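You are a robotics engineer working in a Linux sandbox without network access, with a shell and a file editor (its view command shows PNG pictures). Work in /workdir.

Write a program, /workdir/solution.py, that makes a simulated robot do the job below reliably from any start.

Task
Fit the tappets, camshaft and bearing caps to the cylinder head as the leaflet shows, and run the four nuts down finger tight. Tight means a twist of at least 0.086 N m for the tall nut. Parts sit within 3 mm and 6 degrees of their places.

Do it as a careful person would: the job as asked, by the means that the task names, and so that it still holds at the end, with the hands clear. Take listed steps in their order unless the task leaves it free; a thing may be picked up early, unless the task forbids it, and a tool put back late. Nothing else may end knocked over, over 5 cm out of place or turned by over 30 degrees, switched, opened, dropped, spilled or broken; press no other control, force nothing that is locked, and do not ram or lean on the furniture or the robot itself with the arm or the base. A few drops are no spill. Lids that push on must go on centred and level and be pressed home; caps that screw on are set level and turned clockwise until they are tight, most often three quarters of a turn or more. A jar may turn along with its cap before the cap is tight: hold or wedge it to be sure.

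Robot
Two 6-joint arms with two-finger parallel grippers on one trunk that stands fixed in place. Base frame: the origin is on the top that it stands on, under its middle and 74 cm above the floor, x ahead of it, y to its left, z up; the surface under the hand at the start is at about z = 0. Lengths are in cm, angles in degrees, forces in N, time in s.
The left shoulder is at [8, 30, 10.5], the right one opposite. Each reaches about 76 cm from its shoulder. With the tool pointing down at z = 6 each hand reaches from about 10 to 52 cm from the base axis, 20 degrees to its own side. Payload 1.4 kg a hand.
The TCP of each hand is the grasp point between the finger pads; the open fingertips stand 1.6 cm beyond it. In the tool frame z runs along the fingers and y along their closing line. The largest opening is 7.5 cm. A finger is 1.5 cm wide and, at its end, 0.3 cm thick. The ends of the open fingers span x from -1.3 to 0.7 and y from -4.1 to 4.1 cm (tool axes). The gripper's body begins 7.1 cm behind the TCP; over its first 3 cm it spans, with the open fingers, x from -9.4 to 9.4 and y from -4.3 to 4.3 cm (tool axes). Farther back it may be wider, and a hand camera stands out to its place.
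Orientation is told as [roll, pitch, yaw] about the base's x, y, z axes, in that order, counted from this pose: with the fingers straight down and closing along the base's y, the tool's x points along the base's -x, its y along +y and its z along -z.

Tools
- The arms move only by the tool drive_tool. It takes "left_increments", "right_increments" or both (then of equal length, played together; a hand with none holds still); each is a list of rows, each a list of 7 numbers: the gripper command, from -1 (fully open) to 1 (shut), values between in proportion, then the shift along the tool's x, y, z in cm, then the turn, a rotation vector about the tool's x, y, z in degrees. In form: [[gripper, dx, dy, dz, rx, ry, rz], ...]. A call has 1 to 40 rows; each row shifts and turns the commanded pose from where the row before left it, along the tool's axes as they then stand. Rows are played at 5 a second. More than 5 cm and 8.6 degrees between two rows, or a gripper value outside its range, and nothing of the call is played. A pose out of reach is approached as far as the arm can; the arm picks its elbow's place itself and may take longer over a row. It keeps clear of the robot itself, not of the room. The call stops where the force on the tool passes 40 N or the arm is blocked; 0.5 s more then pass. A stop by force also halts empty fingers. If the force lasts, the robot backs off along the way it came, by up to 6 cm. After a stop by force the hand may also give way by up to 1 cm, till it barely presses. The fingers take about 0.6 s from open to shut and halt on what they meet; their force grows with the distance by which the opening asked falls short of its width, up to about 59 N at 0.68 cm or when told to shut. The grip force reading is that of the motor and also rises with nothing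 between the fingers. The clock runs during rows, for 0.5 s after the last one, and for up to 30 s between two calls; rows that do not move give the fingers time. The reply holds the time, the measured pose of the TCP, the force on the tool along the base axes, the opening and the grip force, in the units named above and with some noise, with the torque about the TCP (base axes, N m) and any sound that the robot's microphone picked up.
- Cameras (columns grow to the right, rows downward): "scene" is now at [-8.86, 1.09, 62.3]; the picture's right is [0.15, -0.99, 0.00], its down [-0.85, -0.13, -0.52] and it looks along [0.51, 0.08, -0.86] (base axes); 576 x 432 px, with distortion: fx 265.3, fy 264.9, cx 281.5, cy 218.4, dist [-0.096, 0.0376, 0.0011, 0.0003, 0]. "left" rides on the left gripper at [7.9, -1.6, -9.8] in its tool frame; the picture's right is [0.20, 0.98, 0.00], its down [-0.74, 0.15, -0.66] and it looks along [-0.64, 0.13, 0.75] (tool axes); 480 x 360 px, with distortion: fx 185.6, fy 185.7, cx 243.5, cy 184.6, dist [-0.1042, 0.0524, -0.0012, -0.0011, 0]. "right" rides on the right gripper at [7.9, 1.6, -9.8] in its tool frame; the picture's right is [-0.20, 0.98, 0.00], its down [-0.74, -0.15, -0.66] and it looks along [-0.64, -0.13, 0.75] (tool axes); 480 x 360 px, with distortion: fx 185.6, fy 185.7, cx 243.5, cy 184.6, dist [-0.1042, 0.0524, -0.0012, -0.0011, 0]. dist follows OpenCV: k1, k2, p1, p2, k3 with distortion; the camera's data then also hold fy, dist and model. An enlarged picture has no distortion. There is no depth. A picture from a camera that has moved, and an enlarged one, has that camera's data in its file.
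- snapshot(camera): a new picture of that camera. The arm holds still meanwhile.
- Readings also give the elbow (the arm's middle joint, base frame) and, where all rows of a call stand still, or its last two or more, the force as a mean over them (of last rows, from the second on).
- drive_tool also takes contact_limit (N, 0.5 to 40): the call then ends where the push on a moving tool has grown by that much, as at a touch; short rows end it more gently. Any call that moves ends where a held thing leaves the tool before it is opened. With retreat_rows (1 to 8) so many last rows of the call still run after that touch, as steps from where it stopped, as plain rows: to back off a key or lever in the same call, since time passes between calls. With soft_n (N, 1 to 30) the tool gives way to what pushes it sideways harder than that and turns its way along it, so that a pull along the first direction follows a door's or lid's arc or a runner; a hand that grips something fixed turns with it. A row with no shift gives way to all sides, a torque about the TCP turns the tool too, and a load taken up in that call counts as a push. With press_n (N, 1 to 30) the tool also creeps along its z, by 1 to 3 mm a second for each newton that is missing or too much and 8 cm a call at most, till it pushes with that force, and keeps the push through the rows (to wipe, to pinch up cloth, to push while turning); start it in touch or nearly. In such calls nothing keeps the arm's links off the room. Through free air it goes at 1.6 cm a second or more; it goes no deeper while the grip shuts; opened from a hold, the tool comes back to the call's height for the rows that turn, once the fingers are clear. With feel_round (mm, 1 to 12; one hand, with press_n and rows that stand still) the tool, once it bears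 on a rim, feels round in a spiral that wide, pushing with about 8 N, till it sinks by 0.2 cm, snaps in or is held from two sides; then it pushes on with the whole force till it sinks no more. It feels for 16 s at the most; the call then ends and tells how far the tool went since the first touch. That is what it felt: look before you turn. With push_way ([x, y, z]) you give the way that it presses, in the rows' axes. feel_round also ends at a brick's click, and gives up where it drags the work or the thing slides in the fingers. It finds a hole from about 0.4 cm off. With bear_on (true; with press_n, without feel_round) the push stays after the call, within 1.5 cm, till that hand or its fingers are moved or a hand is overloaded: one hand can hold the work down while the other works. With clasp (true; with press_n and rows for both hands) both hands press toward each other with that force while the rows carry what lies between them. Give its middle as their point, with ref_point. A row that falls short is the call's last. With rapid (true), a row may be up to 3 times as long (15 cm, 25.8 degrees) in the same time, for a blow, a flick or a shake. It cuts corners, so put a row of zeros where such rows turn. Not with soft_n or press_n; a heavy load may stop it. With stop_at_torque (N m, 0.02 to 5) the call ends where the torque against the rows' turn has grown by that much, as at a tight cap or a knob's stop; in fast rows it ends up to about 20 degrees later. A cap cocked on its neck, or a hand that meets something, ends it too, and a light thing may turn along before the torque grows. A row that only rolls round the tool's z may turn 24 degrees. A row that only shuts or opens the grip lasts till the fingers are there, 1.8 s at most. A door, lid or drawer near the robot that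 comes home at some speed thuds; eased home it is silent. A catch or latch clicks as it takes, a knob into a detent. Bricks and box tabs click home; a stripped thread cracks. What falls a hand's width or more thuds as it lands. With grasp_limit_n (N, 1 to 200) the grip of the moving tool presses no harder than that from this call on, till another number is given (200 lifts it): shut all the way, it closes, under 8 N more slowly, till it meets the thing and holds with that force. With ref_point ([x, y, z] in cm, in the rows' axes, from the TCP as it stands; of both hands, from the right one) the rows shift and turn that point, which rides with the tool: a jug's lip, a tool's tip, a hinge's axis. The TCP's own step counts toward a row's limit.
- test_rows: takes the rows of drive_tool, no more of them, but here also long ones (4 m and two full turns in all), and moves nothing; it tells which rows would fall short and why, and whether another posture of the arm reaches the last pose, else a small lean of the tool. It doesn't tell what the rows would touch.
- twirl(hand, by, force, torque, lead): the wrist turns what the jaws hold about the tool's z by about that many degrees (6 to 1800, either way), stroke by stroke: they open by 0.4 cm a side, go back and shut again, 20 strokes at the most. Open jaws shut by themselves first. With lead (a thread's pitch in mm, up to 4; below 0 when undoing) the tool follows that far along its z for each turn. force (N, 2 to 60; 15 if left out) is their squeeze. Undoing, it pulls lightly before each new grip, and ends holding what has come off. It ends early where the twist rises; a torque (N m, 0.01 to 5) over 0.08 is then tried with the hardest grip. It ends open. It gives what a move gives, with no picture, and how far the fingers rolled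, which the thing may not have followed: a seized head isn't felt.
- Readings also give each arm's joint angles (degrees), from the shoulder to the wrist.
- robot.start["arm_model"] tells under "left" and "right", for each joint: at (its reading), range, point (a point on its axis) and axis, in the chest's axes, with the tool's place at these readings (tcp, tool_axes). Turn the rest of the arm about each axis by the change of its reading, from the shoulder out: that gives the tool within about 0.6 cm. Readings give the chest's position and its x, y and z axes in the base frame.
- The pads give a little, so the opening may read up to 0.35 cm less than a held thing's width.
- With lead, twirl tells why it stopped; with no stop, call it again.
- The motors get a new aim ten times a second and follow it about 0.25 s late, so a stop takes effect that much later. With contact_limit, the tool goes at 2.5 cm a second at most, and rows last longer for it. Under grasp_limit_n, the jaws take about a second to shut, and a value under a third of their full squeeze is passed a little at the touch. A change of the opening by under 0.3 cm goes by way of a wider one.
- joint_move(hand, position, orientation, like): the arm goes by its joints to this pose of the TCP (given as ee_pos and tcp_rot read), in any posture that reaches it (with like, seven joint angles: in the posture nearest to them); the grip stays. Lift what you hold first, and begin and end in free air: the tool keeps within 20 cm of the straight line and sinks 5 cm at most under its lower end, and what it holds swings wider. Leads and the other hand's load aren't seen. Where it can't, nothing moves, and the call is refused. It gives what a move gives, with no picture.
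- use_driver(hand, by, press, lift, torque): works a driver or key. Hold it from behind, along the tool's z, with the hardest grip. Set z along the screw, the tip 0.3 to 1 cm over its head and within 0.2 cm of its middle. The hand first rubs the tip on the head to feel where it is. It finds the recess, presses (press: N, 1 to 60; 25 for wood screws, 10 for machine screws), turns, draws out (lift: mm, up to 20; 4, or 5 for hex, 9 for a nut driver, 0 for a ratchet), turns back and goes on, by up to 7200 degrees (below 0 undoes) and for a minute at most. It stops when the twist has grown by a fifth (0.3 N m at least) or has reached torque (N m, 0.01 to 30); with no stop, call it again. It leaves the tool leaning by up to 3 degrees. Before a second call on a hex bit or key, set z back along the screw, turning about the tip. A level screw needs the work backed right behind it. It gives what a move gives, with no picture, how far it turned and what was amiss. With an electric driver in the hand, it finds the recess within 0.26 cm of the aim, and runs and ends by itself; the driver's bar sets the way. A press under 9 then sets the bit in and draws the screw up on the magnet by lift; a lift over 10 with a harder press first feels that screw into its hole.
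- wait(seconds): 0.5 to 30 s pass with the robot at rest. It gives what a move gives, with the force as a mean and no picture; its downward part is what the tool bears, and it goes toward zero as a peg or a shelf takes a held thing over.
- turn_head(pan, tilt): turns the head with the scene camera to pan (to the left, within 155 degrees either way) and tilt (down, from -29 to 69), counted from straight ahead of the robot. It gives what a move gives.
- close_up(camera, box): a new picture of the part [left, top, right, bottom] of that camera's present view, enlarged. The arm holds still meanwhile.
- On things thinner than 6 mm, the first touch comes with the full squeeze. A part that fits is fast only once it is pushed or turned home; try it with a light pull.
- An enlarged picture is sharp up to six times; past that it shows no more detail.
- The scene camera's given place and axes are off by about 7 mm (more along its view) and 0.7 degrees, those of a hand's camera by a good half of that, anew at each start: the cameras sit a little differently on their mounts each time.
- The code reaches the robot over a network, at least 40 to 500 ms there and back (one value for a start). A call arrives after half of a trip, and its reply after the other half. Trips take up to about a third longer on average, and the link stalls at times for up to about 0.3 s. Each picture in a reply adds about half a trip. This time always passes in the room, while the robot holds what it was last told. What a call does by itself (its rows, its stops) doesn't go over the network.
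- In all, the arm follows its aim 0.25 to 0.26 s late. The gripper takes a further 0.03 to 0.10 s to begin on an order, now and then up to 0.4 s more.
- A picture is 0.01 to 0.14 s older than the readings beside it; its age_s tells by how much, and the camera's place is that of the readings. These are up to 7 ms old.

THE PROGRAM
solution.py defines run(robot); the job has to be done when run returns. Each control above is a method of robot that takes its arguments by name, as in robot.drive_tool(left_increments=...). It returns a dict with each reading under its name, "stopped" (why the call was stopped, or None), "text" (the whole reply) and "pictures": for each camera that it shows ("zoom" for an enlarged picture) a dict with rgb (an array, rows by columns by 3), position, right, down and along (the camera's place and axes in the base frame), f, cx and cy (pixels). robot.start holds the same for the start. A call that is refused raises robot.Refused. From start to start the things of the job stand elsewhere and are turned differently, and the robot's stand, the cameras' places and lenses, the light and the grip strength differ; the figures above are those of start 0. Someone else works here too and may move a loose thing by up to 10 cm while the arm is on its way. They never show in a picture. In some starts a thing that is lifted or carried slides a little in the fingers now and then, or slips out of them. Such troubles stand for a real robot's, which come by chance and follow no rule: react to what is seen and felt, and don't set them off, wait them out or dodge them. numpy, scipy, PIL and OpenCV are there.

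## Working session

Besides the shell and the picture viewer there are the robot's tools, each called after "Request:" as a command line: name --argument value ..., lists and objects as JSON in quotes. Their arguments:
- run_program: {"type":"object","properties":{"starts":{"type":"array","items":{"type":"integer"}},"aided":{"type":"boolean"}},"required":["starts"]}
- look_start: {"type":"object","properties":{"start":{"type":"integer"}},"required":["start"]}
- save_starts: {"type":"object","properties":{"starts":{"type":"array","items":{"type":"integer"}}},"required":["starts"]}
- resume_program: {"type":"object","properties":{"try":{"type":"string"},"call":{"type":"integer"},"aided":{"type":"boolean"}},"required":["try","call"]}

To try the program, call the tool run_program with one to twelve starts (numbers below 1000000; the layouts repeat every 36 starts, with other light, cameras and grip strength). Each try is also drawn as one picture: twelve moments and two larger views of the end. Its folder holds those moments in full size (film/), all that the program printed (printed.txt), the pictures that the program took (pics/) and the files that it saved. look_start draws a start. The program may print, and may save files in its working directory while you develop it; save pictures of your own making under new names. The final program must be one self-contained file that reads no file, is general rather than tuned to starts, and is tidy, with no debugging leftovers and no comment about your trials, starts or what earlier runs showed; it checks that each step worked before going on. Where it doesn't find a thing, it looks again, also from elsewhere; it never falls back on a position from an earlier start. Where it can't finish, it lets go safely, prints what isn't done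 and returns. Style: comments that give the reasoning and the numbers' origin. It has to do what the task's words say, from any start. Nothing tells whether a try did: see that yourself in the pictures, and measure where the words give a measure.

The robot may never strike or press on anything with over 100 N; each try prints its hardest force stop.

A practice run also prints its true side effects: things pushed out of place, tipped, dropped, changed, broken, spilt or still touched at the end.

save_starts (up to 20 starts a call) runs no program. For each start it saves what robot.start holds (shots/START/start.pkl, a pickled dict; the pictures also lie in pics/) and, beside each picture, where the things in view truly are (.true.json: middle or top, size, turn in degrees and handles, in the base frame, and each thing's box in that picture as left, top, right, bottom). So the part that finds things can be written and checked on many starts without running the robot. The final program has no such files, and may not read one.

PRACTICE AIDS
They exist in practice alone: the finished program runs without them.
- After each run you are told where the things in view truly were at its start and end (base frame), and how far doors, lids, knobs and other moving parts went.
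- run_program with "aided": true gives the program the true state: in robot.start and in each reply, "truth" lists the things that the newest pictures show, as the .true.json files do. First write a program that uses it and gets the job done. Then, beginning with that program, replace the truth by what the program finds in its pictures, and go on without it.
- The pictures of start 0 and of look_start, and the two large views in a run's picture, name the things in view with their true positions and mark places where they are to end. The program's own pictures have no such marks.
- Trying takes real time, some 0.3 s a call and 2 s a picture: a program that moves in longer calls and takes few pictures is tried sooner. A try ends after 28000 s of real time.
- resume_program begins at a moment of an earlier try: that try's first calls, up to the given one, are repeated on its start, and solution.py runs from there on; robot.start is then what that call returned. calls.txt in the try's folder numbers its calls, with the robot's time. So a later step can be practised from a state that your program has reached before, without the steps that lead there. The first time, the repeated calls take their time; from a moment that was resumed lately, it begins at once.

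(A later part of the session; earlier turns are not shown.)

```bash
cd /workdir && cat src/m_run.py && cat src/c_models.py
```

```text
# ---------------------------------------------------------------- the job

class Job(Seeker):
    """The leaflet's steps in their order, each tried anew after a setback."""

    def __init__(self, robot):
        super().__init__(robot)
        # A tappet's foot enters at the rim, the camshaft's journals at the saddles' edges, a cap at the studs' tips.
        self.places = [Place(f"the {model.name} at {y} cm", model, (0, y, DECK), RIM - DECK, 0.45)
                       for model, ys in ((self.large, (-2.4, 2.4)), (self.small, (-9.6, 9.6))) for y in ys]
        self.places.append(Place("the camshaft", self.camshaft, (0, 0, 10.0), 1.5))
        self.places += [Place(f"the cap at {y} cm", self.cap, (0, y, TOWER_TOP), STUD_TOP - TOWER_TOP)
                        for y in (-TOWER_Y, TOWER_Y)]
        self.places += [Place(f"the nut at {x}, {y} cm", self.nut, (x, y, NUT_SET), STUD_TOP - NUT_SET)
                        for x in (-STUD_X, STUD_X) for y in (-TOWER_Y, TOWER_Y)]
        self.calibrated = []

    def open_places(self):
        return [place for place in self.places if not any(part.place is place for part in self.parts)]

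    def loose_nuts(self):
        return [part for part in self.parts if part.model is self.nut and part.place and not part.tight]

    def get_ready(self):
        for arm in self.arms.values():
            self.park(arm)
        if self.calibration is None:
            self.find_head()
        if self.leaflet is None:
            self.find_room()
        for arm in self.arms.values():
            if arm not in self.calibrated:
                self.calibrate(arm)
                self.calibrated.append(arm)
                self.park(arm)

    def fit_next(self):
        """One move toward the leaflet's first open step: the cheapest pairing of its parts and places."""
        for arm in self.arms.values():
            self.park(arm)
        self.calibration.solve()
        if self.before is None or not self.setbacks:
            self.before = self.head_view()
        model = self.open_places()[0].model
        places = [place for place in self.open_places() if place.model is model]
        parts = [part for part in self.parts if part.model is model and not part.place]
        if not parts:
            self.lost.add(model)
            raise Trouble(f"a {model.name} is not to be found")
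        for part in parts:
            if not self.upright(part):
                move, outcome = self.plan_righting(part)
                if move is None:
                    raise self.lose(part, f"no hand can stand the {model.name} up")
                self.bring(part, move, None, outcome)
                return
        goals = [up(self.head @ place.seat, place.drop) for place in places]
        moves = [[self.plan(part, model.grips, [goal]) for goal in goals] for part in parts]
        costs = np.array([[move.cost if move else 3 * MOVE + 3 for move in row] for row in moves])
        i, j = min(zip(*linear_sum_assignment(costs)), key=lambda pair: costs[pair])
        move = moves[i][j] if costs[i, j] < 2 * MOVE + 2 else self.plan_with_stops(parts[i], goals[j])
        if move is None:
            raise self.lose(parts[i], f"no hand can bring the {model.name}")
        self.bring(parts[i], move, None if move.goal is None else places[j])

    def recover(self):
        """Get the hands empty and clear of everything."""
        for arm in self.arms.values():
            part = next((part for part in self.parts if part.arm is arm), None)
            if part:
                arm.grip(0, 3)
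            if part and arm.opening < 1.0:
                self.lose(part)
                part = None
            if np.abs(arm.q - parked(arm)).max() < 3:
                continue
            if not part and arm.asked < 1:
                arm.grip(arm.opening + NARROW, 3)
            if arm.gaps(arm.q, self.obstacles(arm), load=arm.load) < 2:
                rises = [h for h in (RISE, 3, 2, 1) if arm.chain.room(arm.posture(up(arm.tool(), h))) > 0.5]
                arm.straight(up(arm.tool(), max(rises, default=0)))
            arm.settle(arm.tool(), 0.2, 2)
            try:
                if part:
                    self.set_down(arm, part)
            except Trouble:
                if part.arm and part in self.parts and self.setbacks > 4:
                    self.lay_down(arm, part)
                raise

    def step(self):
        if len(self.calibrated) < 2:
            self.get_ready()
        if self.unknown or (self.missing() and self.setbacks):
            self.survey()
            for model in self.missing():
                if model in self.lost:
                    self.search_fallen(model, self.open_places())
            self.search_hidden()
            self.unknown = []
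            self.surveyed()  # dev
        nut = next(iter(self.loose_nuts()), None)
        if nut and nut.snug:
            self.tighten(nut)
        elif nut:
            self.run_down(nut)
        elif self.open_places():
            self.fit_next()

    def work(self):
        """Go on until all is done, or until many tries in a row have brought nothing further."""
        upset, done, tries = False, 0, 0
        while (self.open_places() or self.loose_nuts()) and self.setbacks < 10 and tries < 30:
            try:
                if upset:
                    self.recover()
                upset = False
                self.step()
            except Exception as trouble:  # also a refused call, or sums that a senseless picture has upset
                print(f"Setback: {trouble}.")
                self.troubled()  # dev
                upset, self.setbacks = True, self.setbacks + 1
            tries += 1
            progress = sum(bool(part.place) + part.tight for part in self.parts)
            if progress > done:
                done, tries, self.setbacks, self.doubted = progress, 0, 0, []
                for arm in self.arms.values():
                    arm.snags = []

    def finish(self):
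        for _ in range(3):
            try:
                if self.setbacks:
                    self.recover()
                for arm in self.arms.values():
                    self.park(arm)
                break
            except Exception as trouble:
                print(f"The hands could not be drawn back: {trouble}.")
                self.setbacks += 1
        undone = [place.name + " is not fitted" for place in self.open_places()]
        undone += [nut.place.name + " is not tight" for nut in self.loose_nuts()]
        print("Not done: " + "; ".join(undone) + "." if undone else "All parts are fitted and the four nuts are tight.")


def run(robot):
    job = Job(robot)
    job.work()
    job.finish()


# ---------------------------------------------------------------- the things, as measured in close-ups (cm)

DECK, RIM, TOWER_TOP, STUD_TOP = 6.0, 7.3, 9.92, 12.98  # heights on the head above the mat
TOWER_Y, STUD_X, STUD_RADIUS = 6.0, 2.8, 0.49
BORES = {-9.6: 1.228, -2.4: 1.477, 2.4: 1.477, 9.6: 1.228}  # place along the head: radius
REST = pose((13.0, -1.0, 3.7))  # where the wooden rest holds the camshaft, in the head's axes


class Head:
    """Origin on the mat between the middle bores, y toward the black slot, the ports toward -x."""

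    def __init__(self):
        self.solids = [box((-5.5, 5.5), (-11.2, 14.0), (0, 5.0)), box((-4.4, 4.4), (-12.3, 15.1), (0, 5.0))]
        for y in (-TOWER_Y, TOWER_Y):
            self.solids.append(box((-4.08, 4.08), (y - 1.07, y + 1.07), (5, TOWER_TOP - 1.16)))
            for s in (-1, 1):
                self.solids.append(box((s * 1.16, s * 4.08), (y - 1.07, y + 1.07), (5, TOWER_TOP)))
                self.solids.append(drum((s * STUD_X, y, TOWER_TOP), (s * STUD_X, y, STUD_TOP), STUD_RADIUS))
        # What also stands in a hand's way: deck, plate with its bolts, ports and the rings round the bores.
        self.plate = box((-6, 6), (-15, 17.5), (0, 0.7))
        self.bulk = self.solids[2:] + [self.plate, box((-5.6, 5.6), (-12.4, 15.2), (0, 5.1)),
                                       box((-4.9, 4.9), (-11.8, 14.6), (0, DECK))]
        self.bulk += [drum((x, y, 0), (x, y, 1.4), 0.9, 8) for x in (-4.6, 4.6) for y in (-13.7, 16.3)]
        self.bulk += [box((-7.0, 0), (y - 2, y + 2), (0, 5.1)) for y in (-7.2, 7.2)]
        self.bulk += [drum((0, y, DECK), (0, y, RIM), r + 0.55) for y, r in BORES.items()]

    def edges(self, eye):
        e = Edges()
        plate = [(-6.03, -15), (5.9, -15), (5.9, 17.47), (-6.03, 17.47)]
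        e.prism(plate, 0.11, 0.7, eye, RED, None, 0.63, 0.3)
        for x in (-5.595, 5.54):
            e.line((x, -10.4, 5.04), (x, 13.2, 5.04), -x * X, ANY, 0.63)  # body
        for y in (-12.39, 15.19):
            e.line((-3.6, y, 5.04), (3.6, y, 5.04), -y * Y, ANY, 0.63)  # body
        slot = [(-3.49, 12.11), (3.45, 12.11), (3.45, 13.89), (-3.49, 13.89)]
        e.prism(slot, DECK, DECK + 0.01, eye, DARK, DARK, 0.37, 0.15)
        for y, r in BORES.items():
            e.circle((0, y, RIM), r, DARK, 32)  # bore
            e.circle((0, y, RIM), r + 0.545, ANY, 24)  # boss
        for y, s in itertools.product((-TOWER_Y, TOWER_Y), (-1, 1)):
            top = [(s * x, y + 1.085 * w, TOWER_TOP) for x, w in ((1.14, -1), (4.075, -1), (4.075, 1), (1.14, 1))]
            for i, corner in enumerate(top):
                e.line(corner, top[i - 1], X, ANY, 0.37)  # tower
            for corner in top[1:3]:
                e.line((*corner[:2], DECK + 0.3), corner, X, ANY, 0.47)  # tower
            foot = np.array([s * STUD_X, y, 0])
            e.flanks(foot + (TOWER_TOP + 0.2) * Z, foot + (STUD_TOP - 0.2) * Z, STUD_RADIUS, eye, ANY, 0.31)  # stud
            e.circle(foot + STUD_TOP * Z, 0.393, ANY, 12)  # stud top
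        return e


TOOL_DOWN = np.diag([-1.0, 1.0, -1.0])
FINGER_TIP, FINGER_FRONT = 1.525, 0.624
# The hand may lean as far as the gripper's body (one way) and its camera (the other) stay off the mat.
LEANS = np.array([0, 8, 15, 22, 30, 38, -8, -15, -22, -30])


def pinch(lean, at):
    """A tool pose that closes along y, its hand leaning toward its camera, the fingertips reaching down to `at`."""
    R = about(Y, -lean) @ TOOL_DOWN
    return pose(np.add(at, 0.6 * abs(np.sin(np.radians(lean))) * Z) - R @ [0.04, 0, FINGER_TIP], R)


def yaws(step, span=360):
    return np.array([flat_pose(0, 0, 0, yaw) for yaw in range(0, span, step)])


def plain(model):
    """The model as seen against metal or the fingers, where its outline has no green to go by."""
    twin = copy.copy(model)
    twin.outline = ANY if model.outline is NOT_GREEN else model.outline
    return twin


class Grips:
    """The tool's poses on a part (`holds`), how unwelcome each is, the part's `width` between the fingers,
    and the `turns` of the part that give as good a hold again."""

    def __init__(self, holds, efforts, width, turns):
        self.holds, self.efforts = np.array(holds), np.broadcast_to(efforts, len(holds))
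        self.width, self.turns = width, np.array(turns)


def grips_from_above(points, width, turns, lies=(np.eye(4),)):
    """At points over the mat, of a part that rests there in one of the lies."""
    holds = [inv(lie) @ pinch(lean, point) for lie in lies for point in points for lean in LEANS]
    return Grips(holds, np.resize(np.abs(LEANS) / 30, len(holds)), width, turns)


def grips_all_round(middle, depth, width, turns):
    """Across a round part, from any side, the fingertips going `depth` past its middle.

    The hand can't swing through a full right angle near the mat, so a part is let go while still tilted,
    by less than would tip it back (42 degrees for the small tappet).
    """
    holds = [pose(middle, about(Y, angle)) @ pinch(0, -depth * Z) for angle in range(-180, 180, 6)]
    return Grips(holds, 0.0, width, turns)


def grips_by_ends(middle, depth, width, period):
    """Along the axis of a part that looks the same after a turn by `period` degrees about it."""
    ways = itertools.product(range(0, period, 6), (-90, 90))
    holds = [pose(middle, about(Z, angle) @ about(X, side)) @ pinch(0, -depth * Z) for angle, side in ways]
    return Grips(holds, 0.0, width, yaws(period))


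def on_floor(model, R):
    """A model turned by R, with its lowest point on the mat."""
    return pose(-(corners_of(model.solids) @ R.T)[:, 2].min() * Z, R)


# A part's model also has `lies`: its resting poses on the mat, upright first, each with the yaw after which it
# repeats; `waits`: the lies in which it may be left on its way to the head; and a `flip` that turns it over, if it
# has much the same outline that way up. Its `righting` lists the ways to deal with it once it has toppled, the best
# first: the grips, the poses in which to let go (each with the lie that it then falls into), and lies for a stop.


class Tappet:
    """Origin in the middle of its foot, z up. The foot has the wider chamfer, and the top carries a thin disc."""

    height, top, foot_chamfer, top_chamfer = 2.6, 2.57, 0.1, 0.055

    def __init__(self, name, radius):
        self.name, self.radius = name, radius
        self.solids = [drum((0, 0, 0), (0, 0, self.height), radius)]
        self.outline = ANY  # its polished side mirrors the mat
        self.middle, self.length = self.height / 2 * Z, 4.0
        self.grips = grips_from_above([(0, 0, 1.1), (0, 0, 1.55)], 2 * radius, yaws(15))
        # High up only if need be; and its tilt shows poorly where the camera looks along its axis.
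        self.grips.efforts = self.grips.efforts + np.repeat([0, 4], len(LEANS)) + np.tile(LEANS < -10, 2)
        self.flip = pose(self.height * Z, about(Y, 180))
        self.lies = [(np.eye(4), 0), (on_floor(self, about(Y, 90)), 360), (self.flip, 0)]
        self.waits = [np.eye(4)]

    def righting(self, T):
        """Out of a tight spot it is first taken by its ends, and out of a bore by what stands out of that."""
        stand, side = [(on_floor(self, about(Y, tilt)), np.eye(4)) for tilt in (0, 10, 18, 26)], self.lies[1][0]
        return [(grips_all_round(self.middle, 0.75, 2 * self.radius, yaws(15)), stand, [side]),
                (grips_by_ends(self.middle, 0.3, self.height, 12), [(side, side)], [side]),
                (grips_all_round(self.middle + 0.6 * T[2, 2] * Z, 0.35, 2 * self.radius, yaws(15)), stand, [side])]

    def edges(self, eye):
        e, r = Edges(), self.radius
        e.flanks(0.25 * Z, (self.top - 0.2) * Z, r, eye, ANY, 0.15)

        def facing(out):
            return out @ eye > r

        for z, inward, chamfer in ((0.0, 1, self.foot_chamfer), (self.top, -1, self.top_chamfer)):
            e.circle((z + inward * chamfer) * Z, r, ANY, 40, keep=facing)  # shoulder
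            if (z - eye[2]) * inward > 0:
                e.circle(z * Z, r - chamfer, ANY, 40)  # end
        if eye[2] > self.top:  # the large one's disc is as bright as its top, so only the step on the near side shows
            e.circle(self.height * Z, r - 0.295, ANY, 36, keep=facing if r > 1.3 else None)  # disc
        return e


class Nut:
    """Origin in the middle of its foot, z up, two flats facing y."""

    name, height, across, hole = "nut", 1.4, 1.7, 0.528

    def __init__(self):
        self.corners = ring_points((0, 0, 0), self.across / np.sqrt(3), 6)
        self.solids = [Solid(np.r_[self.corners, self.corners + self.height * Z])]
        self.outline = BRASS
        self.middle, self.length = self.height / 2 * Z, 2.5
        self.grips = grips_from_above([(0, 0, 0.35)], self.across, yaws(60))
        self.lies = [(np.eye(4), 60), (on_floor(self, about(X, 90)), 180)]
        self.waits, self.flip = [np.eye(4)], None

    def righting(self, T):
        """On its side it shows its corners to the fingers. Either face may come up."""
        stand = [(on_floor(self, about(Y, face + tilt)), np.eye(4)) for face in (0, 180) for tilt in (0, 10, 18, 26)]
        side = self.lies[1][0]
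        return [(grips_all_round(self.middle, 0.45, self.across + 0.15, yaws(30)), stand, [side]),
                (grips_by_ends(self.middle, 0.3, self.height, 60), [(side, side)], [side])]

    def edges(self, eye):
        e = Edges()
        e.prism(self.corners[:, :2], 0, self.height, eye, self.outline, ANY, 0.12)
        if not 0 <= eye[2] <= self.height:
            e.circle(self.height * (eye[2] > 0) * Z, self.hole, ANY, 20)
        return e


class Cap:
    """Origin in the middle of its foot, z up, x through both holes."""

    name, height, length, width, hole, arch = "cap", 1.8, 8.15, 2.19, 0.55, 1.13

    def __init__(self):
        self.solids = [box((-self.length / 2, self.length / 2), (-self.width / 2, self.width / 2), (0, self.height))]
        self.outline = NOT_GREEN
        self.middle = self.height / 2 * Z
        # Beside the arch, for the camshaft's collars leave the fingers no room in the middle.
        self.grips = grips_from_above([(-2.5, 0, 0.45), (2.3, 0, 0.45)], self.width, yaws(180))
        self.flip = pose(self.height * Z, about(X, 180))
        self.lies = [(np.eye(4), 180), (on_floor(self, about(X, 90)), 360), (self.flip, 180)]
        self.waits = [np.eye(4)]

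    def righting(self, T):
        """Too long to be gripped by its ends, it is rolled sideways past its tipping point, a face at a time."""
        roll = 90 * round(np.degrees(np.arctan2(T[2, 1], T[2, 2])) / 90)
        lie, on_side = on_floor(self, about(X, roll)), roll % 180 != 0
        lie = pose(-apply(lie, self.middle) * [1, 1, 0]) @ lie
        grips = grips_from_above([(-1.8, 0, 0.9), (1.8, 0, 0.9)], self.height if on_side else self.width, [np.eye(4)],
                                 yaws(180) @ lie)
        # It tips over at 39 degrees from its side and at 51 from its back.
        steps = [-np.sign(roll) * 53] if on_side else [-61, 61] if roll else [0]
        ends = [tuple(on_floor(self, about(X, roll + by)) for by in (step, 90 * np.sign(step))) for step in steps]
        return [(grips, ends, [lie])]

    def edges(self, eye):
        a, b = self.length / 2, self.width / 2
        e = Edges()
        e.prism([(-a, -b), (a, -b), (a, b), (-a, b)], 0, self.height, eye, self.outline, ANY, 0.23)
        e.drop(lambda p: (np.abs(p[:, 0]) < self.arch + 0.1) & (p[:, 2] < 0.1))
        if abs(eye[1]) > b:
            e.circle((0, np.sign(eye[1]) * b, 0), self.arch, ANY, 36, Y, keep=lambda out: out[:, 2] > 0.1)
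        if eye[2] < 0:
            for x in (-self.arch, self.arch):
                e.line((x, 0.1 - b, 0), (x, b - 0.1, 0), X, ANY, 0.15)  # groove
        if not 0 <= eye[2] <= self.height:
            for x in (-STUD_X, STUD_X):
                e.circle((x, 0, self.height * (eye[2] > 0)), self.hole, ANY, 20)
        return e


class Camshaft:
    """Origin on its axis midway between the journals, y toward the sprocket, the noses up to either side."""

    name, weight, weight_at = "camshaft", 5.3, 2 * Y  # newtons
    shaft, journal, collar, heel, sprocket = 0.89, 1.1, 1.465, 1.345, 2.75  # radii
    tail, wheel, half_journal, half_lobe, collar_out = -10.85, (12.75, 13.25), 1.2, 0.6, 1.41
    nose, nose_out = 0.55, 1.39  # the radius of a lobe's nose, and its middle's distance from the axis
    lobes = {-9.6: -70, -2.4: 70, 2.4: -70, 9.6: 70}  # place: the nose's angle from upright

    def __init__(self):
        self.solids = [drum(self.tail * Y, 13.4 * Y, self.shaft), drum(*np.outer(self.wheel, Y), self.sprocket)]
        self.solids += [drum((y - self.half_journal) * Y, (y + self.half_journal) * Y, self.journal)
                        for y in (-TOWER_Y, TOWER_Y)]
        self.collars = [TOWER_Y - self.collar_out, TOWER_Y + self.collar_out]
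        self.solids += [drum((y - 0.12) * Y, (y + 0.12) * Y, self.collar - 0.03) for y in self.collars]
        self.profiles = [self.profile(y, angle) for y, angle in self.lobes.items()]
        self.solids += [Solid(np.r_[points[::2] - self.half_lobe * Y, points[::2] + self.half_lobe * Y])
                        for points, _ in self.profiles]
        self.outline = NOT_GREEN
        # On the bare shaft between the middle lobes, from any side and either way round.
        # The more the hand leans, the farther on its tips go, to keep the fingers' edges off both lobes.
        ways = list(itertools.product(range(-180, 180, 10), (-90, 90), (10, 17, 25, 35)))
        holds = [pose(R=about(Y, roll) @ about(Z, yaw)) @ pinch(lean, (lean / 20 - 1, 0, -0.8))
                 for roll, yaw, lean in ways]
        self.grips = Grips(holds, [abs(lean - 17) / 30 for _, _, lean in ways], 2 * self.shaft, [np.eye(4)])
        self.middle, self.length = Y, 24.3
        self.lies, self.flip = [(self.on_mat(0), 360)], None
        # It stays put in any roll that has the round back of its last lobe on the mat, and the next one's nose off it.
        self.waits = [self.on_mat(roll) for roll in (*range(-50, 85, 22), 140, 160, 180)]

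    def on_mat(self, roll):
        """On the mat it rests on its sprocket and its last lobe."""
        low = -(self.profiles[0][0] @ about(Y, roll)[2]).min()
        slope = (self.sprocket - low) / (self.wheel[0] + 9.6)
        return pose((low + 9.6 * slope) * Z, turn(slope * X) @ about(Y, roll))

    def profile(self, y, angle):
        """Points round a lobe and their outward directions: heel, flank, nose, flank."""
        flank = np.arccos((self.heel - self.nose) / self.nose_out)
        angles = np.r_[np.linspace(flank, 2 * np.pi - flank, 22), [-flank] * 3,
                       np.linspace(-flank, flank, 8), [flank] * 3]
        out = np.c_[np.sin(angles), 0 * angles, np.cos(angles)]
        share = np.r_[[0] * 22, 0.25, 0.5, 0.75, [1] * 8, 0.75, 0.5, 0.25][:, None]
        points = (1 - share) * self.heel * out + share * (self.nose_out * Z + self.nose * out)
        return y * Y + points @ about(Y, angle).T, out @ about(Y, angle).T

    def edges(self, eye):
        e = Edges()

        def facing(out):
            return out @ eye > self.collar

        e.flanks((self.tail + 0.2) * Y, self.wheel[0] * Y, self.shaft, eye, self.outline, 0.3)
        for y in (-TOWER_Y, TOWER_Y):
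            e.flanks((y - 1) * Y, (y + 1) * Y, self.journal, eye, self.outline, 0.2)
        for side in (-1, 1):
            e.circle((side * self.half_journal - TOWER_Y) * Y, self.journal, ANY, 24, Y, facing)  # journal end
        for y in self.collars:
            e.circle((y + 0.045 * np.sign(y - eye[1])) * Y, self.collar, ANY, 30, Y, facing)
        for points, out in self.profiles:
            lit = ((eye - points) * out).sum(1)
            for end in (-self.half_lobe, self.half_lobe):
                seen = (lit > 0) | ((eye[1] - points[0, 1] - end) * end > 0)
                e.add(points[seen] + end * Y, np.cross(Y, out[seen]), -out[seen], ANY)  # lobe end
            for i in np.flatnonzero(lit * np.roll(lit, 1) < 0):
                p = (points[i] * lit[i - 1] - points[i - 1] * lit[i]) / (lit[i - 1] - lit[i])
                e.line(p - 0.45 * Y, p + 0.45 * Y, -out[i], self.outline, 0.149)  # lobe side
        return e


def rest_solids():
    """The wooden rest in the head's axes: a bolted board and two blocks with cheeks."""
    solids = [box((-3.2, 3.2), (-8, 8), (-3.7, -2.5))]
    for y in (-TOWER_Y, TOWER_Y):
        solids.append(box((-2.3, 2.3), (y - 0.7, y + 0.7), (-3.7, -1.15)))
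        solids += [box((s * 1.2, s * 2.3), (y - 0.7, y + 0.7), (-3.7, 0.0)) for s in (-1, 1)]
    return moved(solids, REST)


class Leaflet:
    """A card that leans back over its foot. Origin under its middle, the printed side toward -x."""

    width, depth, height, ridge = 42.0, 19.3, 26.5, 5.0

    def __init__(self):
        w, d = self.width / 2, self.depth / 2
        self.solids = [Solid([(x, y, z) for y in (-w, w) for x, z in ((-d, 0), (d, 0), (self.ridge, self.height))])]

    def edges(self, eye):
        w, d = self.width / 2, self.depth / 2
        e = Edges()
        e.line((-d, -w, 0), (-d, w, 0), Z, BRIGHT, 1.0)  # foot
        e.line((self.ridge, -w, self.height), (self.ridge, w, self.height), -Z, BRIGHT, 1.0)
        for s in (-1, 1):
            e.line((-d, s * w, 0), (self.ridge, s * w, self.height), -s * Y, BRIGHT, 0.7)  # side
        return e


# Cross-sections of a finger in the tool's axes: z, x of its slanting back edge, thickness.
FINGER = np.array([(FINGER_TIP, -0.55, 0.29), (-1.0, -2.7, 0.75), (-3.0, -4.6, 1.55), (-5.0, -8.0, 2.6),
                   (-5.9, -9.4, 2.7), (-6.7, -9.4, 2.7)])


class Fingers:
    """Both fingers at an opening, in the tool's axes."""

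    def __init__(self, opening):
        self.half = opening / 2
        self.solids = []
        self.screens = [Solid([(x, s * (self.half + y), z) for z, back, thick in FINGER[i:i + 2]
                               for x in (back, FINGER_FRONT) for y in (0, thick)])
                        for s in (-1, 1) for i in range(len(FINGER) - 1)]

    def edges(self, eye):
        e = Edges()
        for s in (-1, 1):
            def stretch(a, b, inner, start, end, n):
                a, b = (np.array([x, s * (self.half + y), z]) for x, y, z in (a, b))
                e.add(a + np.linspace(start, end, n)[:, None] * (b - a), unit(b - a), inner, DARK)

            stretch((FINGER_FRONT, 0.29, 1.5), (FINGER_FRONT, 0.618, -0.3), -s * Y, 0.2, 0.9, 10)
            stretch((FINGER_FRONT, 0.407, -0.3), (FINGER_FRONT, 2.175, -4.5), -s * Y, 0.25, 0.8, 16)
            stretch((FINGER_FRONT, 0.1, FINGER_TIP), (FINGER_FRONT, 0.25, FINGER_TIP), -Z, 0.2, 0.8, 3)
            if s * eye[1] < self.half - 0.3:
                stretch((-0.5, 0.006, 1.6), (-2.7, 0.046, -1.0), X, 0.15, 0.9, 12)
                stretch((0.7, 0.006, FINGER_TIP), (-0.5, 0.006, FINGER_TIP), -Z, 0.2, 0.7, 5)
        return e
```

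```bash
cd /workdir && cat src/h_find.py src/i_plan.py
```

```text
# ---------------------------------------------------------------- finding the loose parts

def greenness(view, sigma=0.8):
    """Log of green over red: about 0.45 on the mat and 0 on metal, whatever the light."""
    soft = view.soft(sigma)
    return np.log((soft[..., 1] + 12) / (soft[..., 0] + 12))


def silhouette(view, solids, grow=0.0):
    """The pixels that solids (base axes) cover, each grown by so many cm."""
    mask = np.zeros(view.size[::-1], np.uint8)
    for solid in solids:
        q = apply(inv(view.pose), solid.corners)
        front, back = q[q[:, 2] >= 2], q[q[:, 2] < 2]
        if len(front):
            share = (2 - front[:, 2:]) / (back[:, 2] - front[:, 2:])  # cut off 2 cm before the lens
            q = np.r_[front, (front[:, None] + (back - front[:, None]) * share[..., None]).reshape(-1, 3)]
            pixels = view.pixel(q[:, None] + ring_points((0, 0, 0), grow, 6)).reshape(-1, 2)
            cv2.fillConvexPoly(mask, cv2.convexHull(np.rint(pixels).astype(np.int32)), 1)
    return mask > 0


def mat_in(view):
    """The mat as a thin solid: the hull of the picture's large green areas."""
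    green = greenness(view, 1.5)
    green = (green > np.percentile(green, 90) - 0.17).astype(np.uint8)
    _, labels, stats, _ = cv2.connectedComponentsWithStats(cv2.erode(green, np.ones((3, 3))))
    ground, down = on_plane(view, grid_of(view), 0.0)
    points = ground[down & (labels > 0) & (stats[labels, cv2.CC_STAT_AREA] > 300)][:, :2]
    outline = cv2.approxPolyDP(cv2.convexHull(points.astype(np.float32)), 1.0, True)[:, 0]
    return Solid([(x, y, z) for x, y in outline for z in (-50, 50)])


def leaflet_in(view, model, head, screens):
    """The card stands behind the head and faces the same way, give or take."""
    guesses = [inv(view.pose) @ head @ flat_pose(x, y, 0, yaw)
               for x in (27, 34) for y in (-6, 6) for yaw in (-10, 0, 10)]
    return search(view, model, guesses, prior_of((6, 6, 0.5), (0.7, 0.7, 6)), 8.0, screens, 8, 13 * Z)


def lying(model, lie, yaw, spot):
    """A model in one of its ways to lie, turned by the yaw, with its middle over the spot."""
    T = flat_pose(0, 0, 0, yaw) @ lie
    return pose((np.asarray(spot) - apply(T, model.middle)) * [1, 1, 0]) @ T


class Patch:
    """A connected part of a picture that shows something unknown, lying on the mat or on one of the solids."""

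    def __init__(self, view, mask, solids=()):
        self.view, self.mask, pixels = view, mask, np.argwhere(mask)[:, ::-1]
        level, some = 1.2, pixels[::1 + len(pixels) // 60]  # the middle of a part is about 1.2 cm over its support
        if solids:
            levels = np.arange(15, level, -0.5)
            near = clearance(np.array([on_plane(view, some, z)[0] for z in levels])[..., None, :], 0.0, solids) < level
            level = max(levels[np.maximum.accumulate(near).mean(1) > 0.4], default=level)
        self.points = on_plane(view, pixels, level)[0]
        self.middle = self.points.mean(0)
        self.area = len(pixels) * (np.linalg.norm(self.middle - view.pose[:3, 3]) / view.f) ** 2
        way = np.linalg.eigh(np.cov((self.points - self.middle)[:, :2].T) + 1e-6 * np.eye(2))[1][:, 1]
        self.yaw, self.length = yaw_of(way), np.ptp(self.points[:, :2] @ way)
        colours = np.log(view.soft(0.7)[mask] + 12)
        self.brass = np.mean(colours[:, 0] - colours[:, 2] > 0.45)

    def yaw_for(self, model):
        """A long part lies along a long patch; of any other it tells no direction."""
        return self.yaw if min(model.length, self.length) > 5 else None


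def patches_of(view, mask, solids=()):
    """The patches of a mask that are no mere specks, the largest first."""
    count, labels, stats, _ = cv2.connectedComponentsWithStats(mask.astype(np.uint8))
    found = [Patch(view, labels == i, solids) for i in range(1, count) if stats[i, cv2.CC_STAT_AREA] > 5]
    return sorted((patch for patch in found if patch.area > 0.6), key=lambda patch: -patch.area)


class Finder(Cell):
    """Looks for the loose parts."""

    def __init__(self, robot):
        super().__init__(robot)
        self.large, self.small = Tappet("large tappet", 1.45), Tappet("small tappet", 1.2)
        self.camshaft, self.cap, self.nut = Camshaft(), Cap(), Nut()
        self.wanted = {self.large: 2, self.small: 2, self.camshaft: 1, self.cap: 2, self.nut: 4}
        self.lost = set()  # the kinds of part that have been dropped, and so may lie in any way
        self.doubted = []  # parts that were not as the pole had seen them
        self.unseen = None

    def missing(self):
        return [model for model, count in self.wanted.items() if sum(p.model is model for p in self.parts) < count]

    def on_head(self, T):
        x, y, z = apply(inv(self.head), T[:3, 3])
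        return abs(x) < 7 and -14 < y < 17 and z > 4

    def known(self, view):
        """All that a view should show, apart from the camera's own housing."""
        arms = [s for arm in self.arms.values() for s in arm.solids() if s.distance(view.pose[:3, 3]) > 1]
        return self.fixtures() + self.part_solids() + arms

    def find_room(self):
        """The mat with the wall behind it, and the leaflet."""
        bearing = yaw_of(apply(self.head, 30 * X))
        for pan, tilt in ((0, 60), (bearing, 50), (bearing - 20, 45), (bearing + 20, 55)):
            view = self.aim_scene(pan, tilt)
            if self.mat is None:
                self.mat = mat_in(view)
            screens = moved([s for arm in self.arms.values() for s in arm.solids()], inv(view.pose))
            fit = leaflet_in(view, self.leaflet_model, self.head, screens)
            self.shown(view, self.leaflet_model, fit, screens)  # dev
            if fit.score > 0.6 and fit.count > 80:
                self.leaflet = levelled(view.pose @ fit.T)
                return
        raise Trouble("the leaflet is not to be seen")

    def strange(self, view):
        """For each pixel 1 where bare mat should show and does not, -1 where it does, and 0 elsewhere."""
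        ground, down = on_plane(view, grid_of(view), 0.0)
        free = down & (self.mat.distance(ground) < -2.5) & ~silhouette(view, self.known(view), 0.6)
        if free.sum() < 100:
            return np.zeros(free.shape, int)
        green, light = greenness(view), view.soft(0.8)[..., 1]
        strange = (green < np.median(green[free]) - 0.15) | (light < 0.3 * np.median(light[free]))
        return np.where(cv2.morphologyEx(strange.astype(np.uint8), cv2.MORPH_CLOSE, np.ones((3, 3))), 1, -1) * free

    def patches(self, view):
        return patches_of(view, self.strange(view) > 0)

    def fit_part(self, view, model, guesses, reach, screens, prior=None, tries=3, any_roll=True):
        """The best fit from guesses in base axes. Without a prior the part is taken to lie level as guessed."""
        def level(T):
            return prior_at(view.pose @ T, (2, 2, 0.15), (0.5, 0.5, 10), model.middle)

        fit = search(view, model, [inv(view.pose) @ T for T in guesses], level if prior is None else prior,
                     reach, screens, tries, model.middle, isinstance(model, Tappet))
        if isinstance(model, Camshaft) and any_roll and fit.score > 0.3:  # only the lobes show how it is rolled
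            rolled = [fit.T @ pose(R=about(Y, roll)) for roll in range(0, 360, 30)]
            fit = best_of(fit_edges(view, model, T, prior_of(0.3, (1, 15, 2)), 5.0, screens) for T in rolled)
            other = fit_edges(view, model, fit.T @ flat_pose(0, 0, 0, 180), prior_of(0.3, (1, 15, 2)), 5.0, screens)
            fit = other if other.merit > fit.merit + 0.03 else fit  # and only the collars which end is which
        return fit

    def admit(self, eye, model, T):
        """Note a part that has been seen from afar, unless this sight from the pole has been of no use before."""
        middle = apply(T, model.middle)
        if not eye.arm and any(p.model is model and np.linalg.norm(p.middle - middle) < 1.5 for p in self.doubted):
            return False
        self.parts.append(Part(model, T, float(model not in self.lost and T[2, 2] > 0.9)))
        return True

    def lies_at(self, model, rank, spot, yaw=None):
        """Guesses for a part in one of its lies; `yaw` is the direction of its length, if that is known."""
        lie, period = model.lies[rank]
        yaws = range(0, max(period, 1), 15) if yaw is None else \
            [yaw + flip + off for flip in range(0, period, 180) for off in (0, -6, 6, -14, 14)]
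        return [lying(model, lie, yaw, spot) for yaw in yaws]

    def identify(self, view, patch):
        """Note the small part that explains the patch, if there is one. It is upright unless it clearly is not."""
        screens = moved(self.known(view), inv(view.pose))
        models = [m for m in self.missing() if (m is self.nut) == (patch.brass > 0.4) or patch.length > 5]
        best = (0.0, None, None)
        for rank in range(3):
            for model in models:
                likely = rank == 0 or model in self.lost
                if model is self.camshaft or rank >= len(model.lies) or (not likely and best[0] > 0.6):
                    continue
                guesses = self.lies_at(model, rank, patch.middle, patch.yaw_for(model))
                fit = self.fit_part(view, model, guesses, 1.0 + 0.5 * min(abs(model.length - patch.length), 8), screens)
                T = view.pose @ fit.T
                covered = (silhouette(view, moved(model.solids, T), 0.2) & patch.mask).sum() / patch.mask.sum()
                merit = fit.proof * min(1.0, 0.75 + covered / 2) * (covered > 0.1) - 0.1 * (not likely)
                self.shown(view, model, fit, screens, f"rank {rank} merit {merit:.2f} covered {covered:.2f}")  # dev
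                if merit > best[0]:
                    best = (merit, model, T)
        return best[0] > 0.55 and self.admit(view.eye, *best[1:])

    def find_camshaft(self, view, patches):
        """Much of it may be hidden: try every way that it could lie through a patch without crossing bare mat."""
        strange = self.strange(view)
        strange[cv2.dilate((strange > 0).astype(np.uint8), np.ones((3, 3))) > 0] = 1
        yaws = np.arange(0, 180, 4.0)
        ways = spin(2, yaws)[:, None, :, 1]
        spots = np.array([patch.middle for patch in patches[:8]])
        spots += (view.pose[:3, 3] - spots) * 0.8 / (view.pose[2, 3] - 1.2)  # its axis is about 2 cm up
        middles = spots[:, None, None] + ways * np.arange(-12, 12.5)[:, None]
        points = middles[..., None, :] + ways[..., None, :] * np.linspace(-11.5, 11.5, 24)[:, None]
        pixels = np.rint(view.pixel(apply(inv(view.pose), points))).astype(int)
        u, v = np.moveaxis(np.clip(pixels, 0, view.size - 1), -1, 0)
        seen = strange[v, u] * view.inside(pixels)
        merit = (seen > 0).sum(-1) - 2 * (seen < 0).sum(-1) + 4 * np.minimum(clearance(points, 1.1, self.fixtures()), 0)
        for _ in range(2):
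            best = np.unravel_index(merit.argmax(), merit.shape)
            if merit[best] < 2:
                return
            spot, yaw = middles[best], yaws[best[1]]
            merit[(np.linalg.norm(middles - spot, axis=-1) < 5) & (np.abs(wrap(yaws - yaw, 180)) < 15)[:, None]] = 0
            if self.check_camshaft(view.eye, self.lies_at(self.camshaft, 0, spot, yaw), 3.0):
                return

    def check_camshaft(self, eye, guesses, reach, prior=None):
        view = eye.zoom(apply(guesses[0], corners_of(self.camshaft.solids)), 1 + reach)
        screens = moved(self.known(view), inv(view.pose))
        fit = self.fit_part(view, self.camshaft, guesses, reach, screens, prior, 6)
        self.shown(view, self.camshaft, fit, screens)  # dev
        return fit.score > 0.65 and fit.count > 80 and self.admit(eye, self.camshaft, view.pose @ fit.T)

    def scan(self, eye):
        """Take a picture, and a close-up of each patch in it."""
        view = eye.snapshot()
        hidden = silhouette(view, self.known(view), 1.5)
        q = apply(inv(view.pose), self.unseen)
        u, v = np.clip(np.rint(view.pixel(q)).astype(int), 0, view.size - 1).T
        self.unseen = self.unseen[hidden[v, u] | (q[:, 2] < 2) | ~view.inside(view.pixel(q), 10)]
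        patches = self.patches(view)
        if self.camshaft in self.missing() and patches and patches[0].length > 11:
            self.find_camshaft(view, patches)
        for patch in self.patches(view)[:20]:
            if self.missing() in ([], [self.camshaft]):
                break
            if silhouette(view, self.known(view), 0.6)[patch.mask].mean() > 0.8:
                continue
            close, reach = eye.zoom(patch.points, 3.0), 1.5 + patch.length / 2
            for _ in range(3):  # parts that lie close together make one patch
                near = [p for p in self.patches(close) if np.linalg.norm(p.middle - patch.middle) < reach]
                if not (near and self.identify(close, near[0])):
                    break
        if self.camshaft in self.missing() and self.patches(view):
            self.find_camshaft(view, self.patches(view))

    def go_and_see(self, points, screens, worth, heights=(10, 26)):
        """Take the camera that can see the points best to them, and give its arm; `worth` rates the rays to them."""
        n, rng, views = 2000, self.rng, []
        for arm in self.arms.values():
            spots = rng.choice(points, n) + rng.uniform((-12, -12, heights[0]), (8, 12, heights[1]), (n, 3))
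            q = postures_at(arm, spots, rng.uniform(-10, 50, n), rng.normal(0, 12, n), rng.uniform(-110, 110, n))
            q = np.r_[q[:200], [parked(arm)]]
            eye, hiding = self.eyes[arm.side], screens + self.other(arm).solids()
            for posture in q[arm.gaps(q, self.obstacles(arm)) > 2.5]:
                camera = arm.tool(posture) @ arm.mount
                pixels, shown = eye.pixels(points, camera)
                shown &= (np.abs(pixels / eye.size - (0.5, 0.27)) < (0.4, 0.21)).all(1)  # above the fingers
                shown[shown] = in_sight(camera[:3, 3], points[shown], hiding)
                views.append((worth(points[shown] - camera[:3, 3]).sum(), arm, posture))
        for merit, arm, posture in sorted(views, key=lambda view: -view[0])[:5]:
            if merit > 0 and arm.route(posture, self.obstacles(arm), 2.5):
                arm.travel(posture, self.obstacles(arm), 2.5)
                return arm
        return None

    def survey(self):
        """Find the parts on the mat anew, from the pole."""
        for arm in self.arms.values():
            self.park(arm)
        self.parts, self.unknown = [part for part in self.parts if self.on_head(part.pose)], ANY_PART
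        cells = np.array([(x, y, 1.0) for x in np.arange(-15, 75, 2.0) for y in np.arange(-70, 71, 2.0)])
        reach = np.min([np.linalg.norm(cells - arm.chain.base, axis=1) for arm in self.arms.values()], axis=0)
        cells = cells[(self.mat.distance(cells) < -3) & (reach > 7) & (reach < 60)]
        self.unseen = cells[clearance(cells[:, None], 0.0, self.fixtures(), -9) > 0.7]
        self.aim_scene(0)
        if self.camshaft in self.missing():
            rest = self.head @ REST
            self.check_camshaft(self.eyes["scene"], [rest, rest @ flat_pose(0, 0, 0, 180)], 1.0, prior_of(0.3, 1))
        self.scan(self.eyes["scene"])

    def search_hidden(self):
        """Look behind the parked arms, then with the hands wherever the pole can't see."""
        if self.missing():
            for arm in self.arms.values():
                self.park(arm, -15)
            self.scan(self.eyes["scene"])
            for arm in self.arms.values():
                self.park(arm)
        for _ in range(10):
            if not self.missing() or not len(self.unseen):
                break
            screens = [Solid(s.corners, s.planes - (0, 0, 0, 0.7)) for s in self.fixtures()]
            arm = self.go_and_see(self.unseen, screens, lambda rays: np.linalg.norm(rays, axis=1) < 50)
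            self.note("viewpoint", arm and arm.side, len(self.unseen), [m.name for m in self.missing()])  # dev
            if arm:
                self.scan(self.eyes[arm.side])
                self.park(arm)


# ---------------------------------------------------------------- planning which hand takes what where

RISE = 4.0  # a hand comes down onto a part and leaves it straight, over this height
MOVE = 3.0  # the cost of setting a part down and taking it up again, against 0.2 to 1.5 for an awkward posture
WIDE, NARROW = 1.6, 0.8  # by how much the fingers open beyond a part: with room to spare, and without


def reach_costs(arm, tools):
    """What tool poses cost by how near the joints come to their limits; endless where the arm can't get.

    Near full stretch the joints' friction moves the tool the most, so that costs too, and so does a low hand.
    """
    q = arm.posture(np.array([tools, up(tools, RISE), drawn_back(tools, RISE)]))
    room = arm.chain.room(q).min(0)
    stretch = np.clip(70 - q[0, ..., 2], 0, None) / 50
    low = np.clip(np.degrees(np.arccos(np.clip(-tools[..., 2, 2], -1, 1))) - 30, 0, None) / 20
    snags = sum(1.5 * np.exp(-(apart(q[0], snag) / 10) ** 2) for snag in arm.snags)
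    return np.where(room > 2, 3 / np.maximum(room, 2) + np.abs(q[0, ..., 5]) / 150 + stretch + low + snags, np.inf)


def room_costs(arm, tools, opening, solids, slack=0.0):
    """What tool poses cost by how near the hand comes to other things on its way down and up."""
    costs, slanting = np.zeros(len(tools)), np.abs(tools[:, 2, 1]) > 0.05
    for way, height in [(up, 0), *itertools.product((up, drawn_back), (RISE / 4, RISE / 2, RISE))]:
        for some in np.array_split(np.flatnonzero((costs < np.inf) & (slanting | (way is up))), 1 + len(tools) // 300):
            if len(some):
                gaps = arm.gaps(arm.posture(way(tools[some], height)), solids, opening, tips=0.8) + slack
                costs[some] = np.maximum(costs[some], np.where(gaps > 0.1, 0.15 / np.clip(gaps, 0.1, 1), np.inf))
    return costs


class Move:
    """An arm takes a part with the tool at `grasp` in the part's axes, which is about `hold` in those axes after
    their `turn`. It is brought to `end`, which is goal number `goal` or, if that is None, a stop on the way."""

    def __init__(self, cost, arm, grasp, turn, hold, opening, end, goal):
        self.cost, self.arm, self.grasp, self.turn, self.hold = cost, arm, grasp, turn, hold
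        self.opening, self.end, self.goal = opening, end, goal


class Planner(Finder):
    """Chooses holds, and stops on the mat where one hold or one arm can't do the whole way."""

    def __init__(self, robot):
        super().__init__(robot)
        self.setbacks = 0  # of the step in hand; each makes the choice more random, so that it doesn't repeat itself

    def slots(self, part, count, lies):
        """Random free spots on the mat that the pole's camera sees: the part's poses there, and which lie each has."""
        model, n, rng = part.model, 6 * count, self.rng
        spots, kinds = rng.uniform((8, -45, 0), (50, 45, 0), (n, 3)), rng.integers(len(lies), size=n)
        slots = np.array([lying(model, lies[kind], rng.uniform(0, 360), spot) for spot, kind in zip(spots, kinds)])
        balls = balls_of(model, 1.5)[:, :3] @ slots[:, :3, :3].transpose(0, 2, 1) + slots[:, None, :3, 3]
        solids = self.fixtures() + self.part_solids(part)
        solids += [s for arm in self.arms.values() for s in arm.solids(parked(arm))]
        free = (clearance(balls, 0.0, solids, -9) > 2.5) & (self.mat.distance(balls).max(1) < -8)
        free &= in_sight(self.eyes["scene"].where()[:3, 3], spots + Z, solids)
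        return slots[free][:count], kinds[free][:count]

    def allowances(self, part):
        """For ever tighter spots: skews, which are poses a little off the part's own, for it gives way as the
        fingers close on it; and a slack (cm), for the soft arm lets a finger brush past what is next to the part."""
        if part.model is self.camshaft:  # it only rolls, but may be held by less of the fingertips
            skews = [up(part.pose, rise) @ pose(R=about(Y, roll)) for rise in (0, 0.2, 0.4) for roll in (0, 5)]
        else:
            turns = self.rng.uniform(-1, 1, (30, 3)) * np.radians([13, 13, 4 if part.model is self.cap else 18])
            centred = pose(-part.middle) @ part.pose
            skews = [pose(part.middle + self.rng.uniform(0, 0.3) * Z, turn(t)) @ centred for t in turns]
        return [([], 0.0), (skews, 0.0), (skews, 0.3)]

    def allowed(self, arm, tool, opening):
        """Close to the robot's own feet, ask it whether it would go there, and a little nearer still."""
        feet = np.array([np.zeros(3)] + [other.chain.base for other in self.arms.values()]) - tool[:3, 3]
        toward = feet[np.linalg.norm(feet, axis=1).argmin()]
        if np.linalg.norm(toward) > 24:
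            return True
        nearer = pose(0.3 * unit(toward)) @ tool
        q = arm.posture(np.array([drawn_back(tool, RISE), nearer, up(nearer, RISE)]))
        return np.isfinite(q).all() and arm.route(q[0], self.obstacles(arm), 1.5, opening, q[1:]) is not None

    def plan(self, part, grips, goals, slots=(), skews=(), slack=0.0, extra=0.0):
        """The first move of the cheapest way to any goal, or None; `extra` is what each goal costs in itself.

        Reach is quickly reckoned for all stations; room is slow to check, so only for those on the best way so far.
        """
        arms = list(self.arms.values())
        stations = np.array([part.pose, *skews, *goals, *slots])[:, None] @ grips.turns
        first = 1 + len(skews)
        tools = stations[:, None] @ grips.holds[:, None]
        costs = np.array([reach_costs(arm, tools) for arm in arms])  # by arm, station, hold and turn
        costs += grips.efforts[:, None] / 2 + self.rng.uniform(0, 0.5 * self.setbacks, costs.shape)
        costs[:, 1:first] += 0.5
        solids = [self.obstacles(arm, part) for arm in arms]
        openings = [grips.width + (NARROW if self.on_head(T) or (skews and i < first) else WIDE)
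                    for i, T in enumerate(stations[:, 0])]
        ends = np.full(len(stations), np.inf)
        ends[first:first + len(goals)] = extra
        checked = set()
        while True:
            best, value = costs.min(-1), ends
            for _ in range(4):
                arrivals = (best + value[:, None])[:, first:]
                ways = best + arrivals.min(1)[:, None] + MOVE
                value = np.where(ends < np.inf, ends, ways.min((0, 2)))
            moves, here = [], value[:first].argmin()
            cost = value[here]
            if cost == np.inf:
                return None
            while ends[here] == np.inf:
                a, hold = np.unravel_index(ways[:, here].argmin(), ways[:, here].shape)
                moves.append((a, hold, here, first + arrivals[a, :, hold].argmin()))
                here = moves[-1][3]
            new = {(a, station) for a, _, *both in moves for station in both} - checked
            if not new:
                a, hold, i, j = moves[0]
                start, end = ((k, hold, costs[a, k, hold].argmin()) for k in (i, j))
                barred = [at for at in (start, end) if not self.allowed(arms[a], tools[at], openings[at[0]])]
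                if not barred:
                    return Move(cost, arms[a], inv(part.pose) @ tools[start], grips.turns[start[2]], grips.holds[hold],
                                openings[i], stations[j, end[2]], j - first if ends[j] < np.inf else None)
                costs[a][barred[0]] = np.inf
            for a, i in new:
                near = np.isfinite(costs[a, i])
                costs[a, i, near] += room_costs(arms[a], tools[i, near], openings[i], solids[a], slack * (i < first))
            checked |= new

    def upright(self, part):
        return part.model is self.camshaft or angle_between(part.pose[:3, 2], Z) < 25

    def plan_with_stops(self, part, goal):
        for skews, slack in self.allowances(part):
            count = (200 if part.model is self.camshaft else 40) * (2 if skews else 1)
            move = self.plan(part, part.model.grips, [goal], self.slots(part, count, part.model.waits)[0], skews, slack)
            if move:
                return move
        return None

    def plan_righting(self, part):
        """A move toward standing a toppled part on the mat, and how it will lie after that move."""
        for allowance, (grips, ends, waits) in itertools.product(self.allowances(part), part.model.righting(part.pose)):
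            goals, kinds = self.slots(part, 120, [release for release, _ in ends])
            tilts = np.array([angle_between(release[2, :3] * np.sign(release[2] @ lie[2]), lie[2, :3])
                              for release, lie in ends])
            move = self.plan(part, grips, goals, self.slots(part, 50, waits)[0], *allowance, tilts[kinds] / 15)
            if move and move.goal is None:
                return move, move.end
            if move:
                release, lie = ends[kinds[move.goal]]
                yaw = yaw_of((goals[move.goal] @ inv(release))[:3, 0])
                return move, lying(part.model, lie, yaw, apply(move.end, part.model.middle))
        return None, None
```

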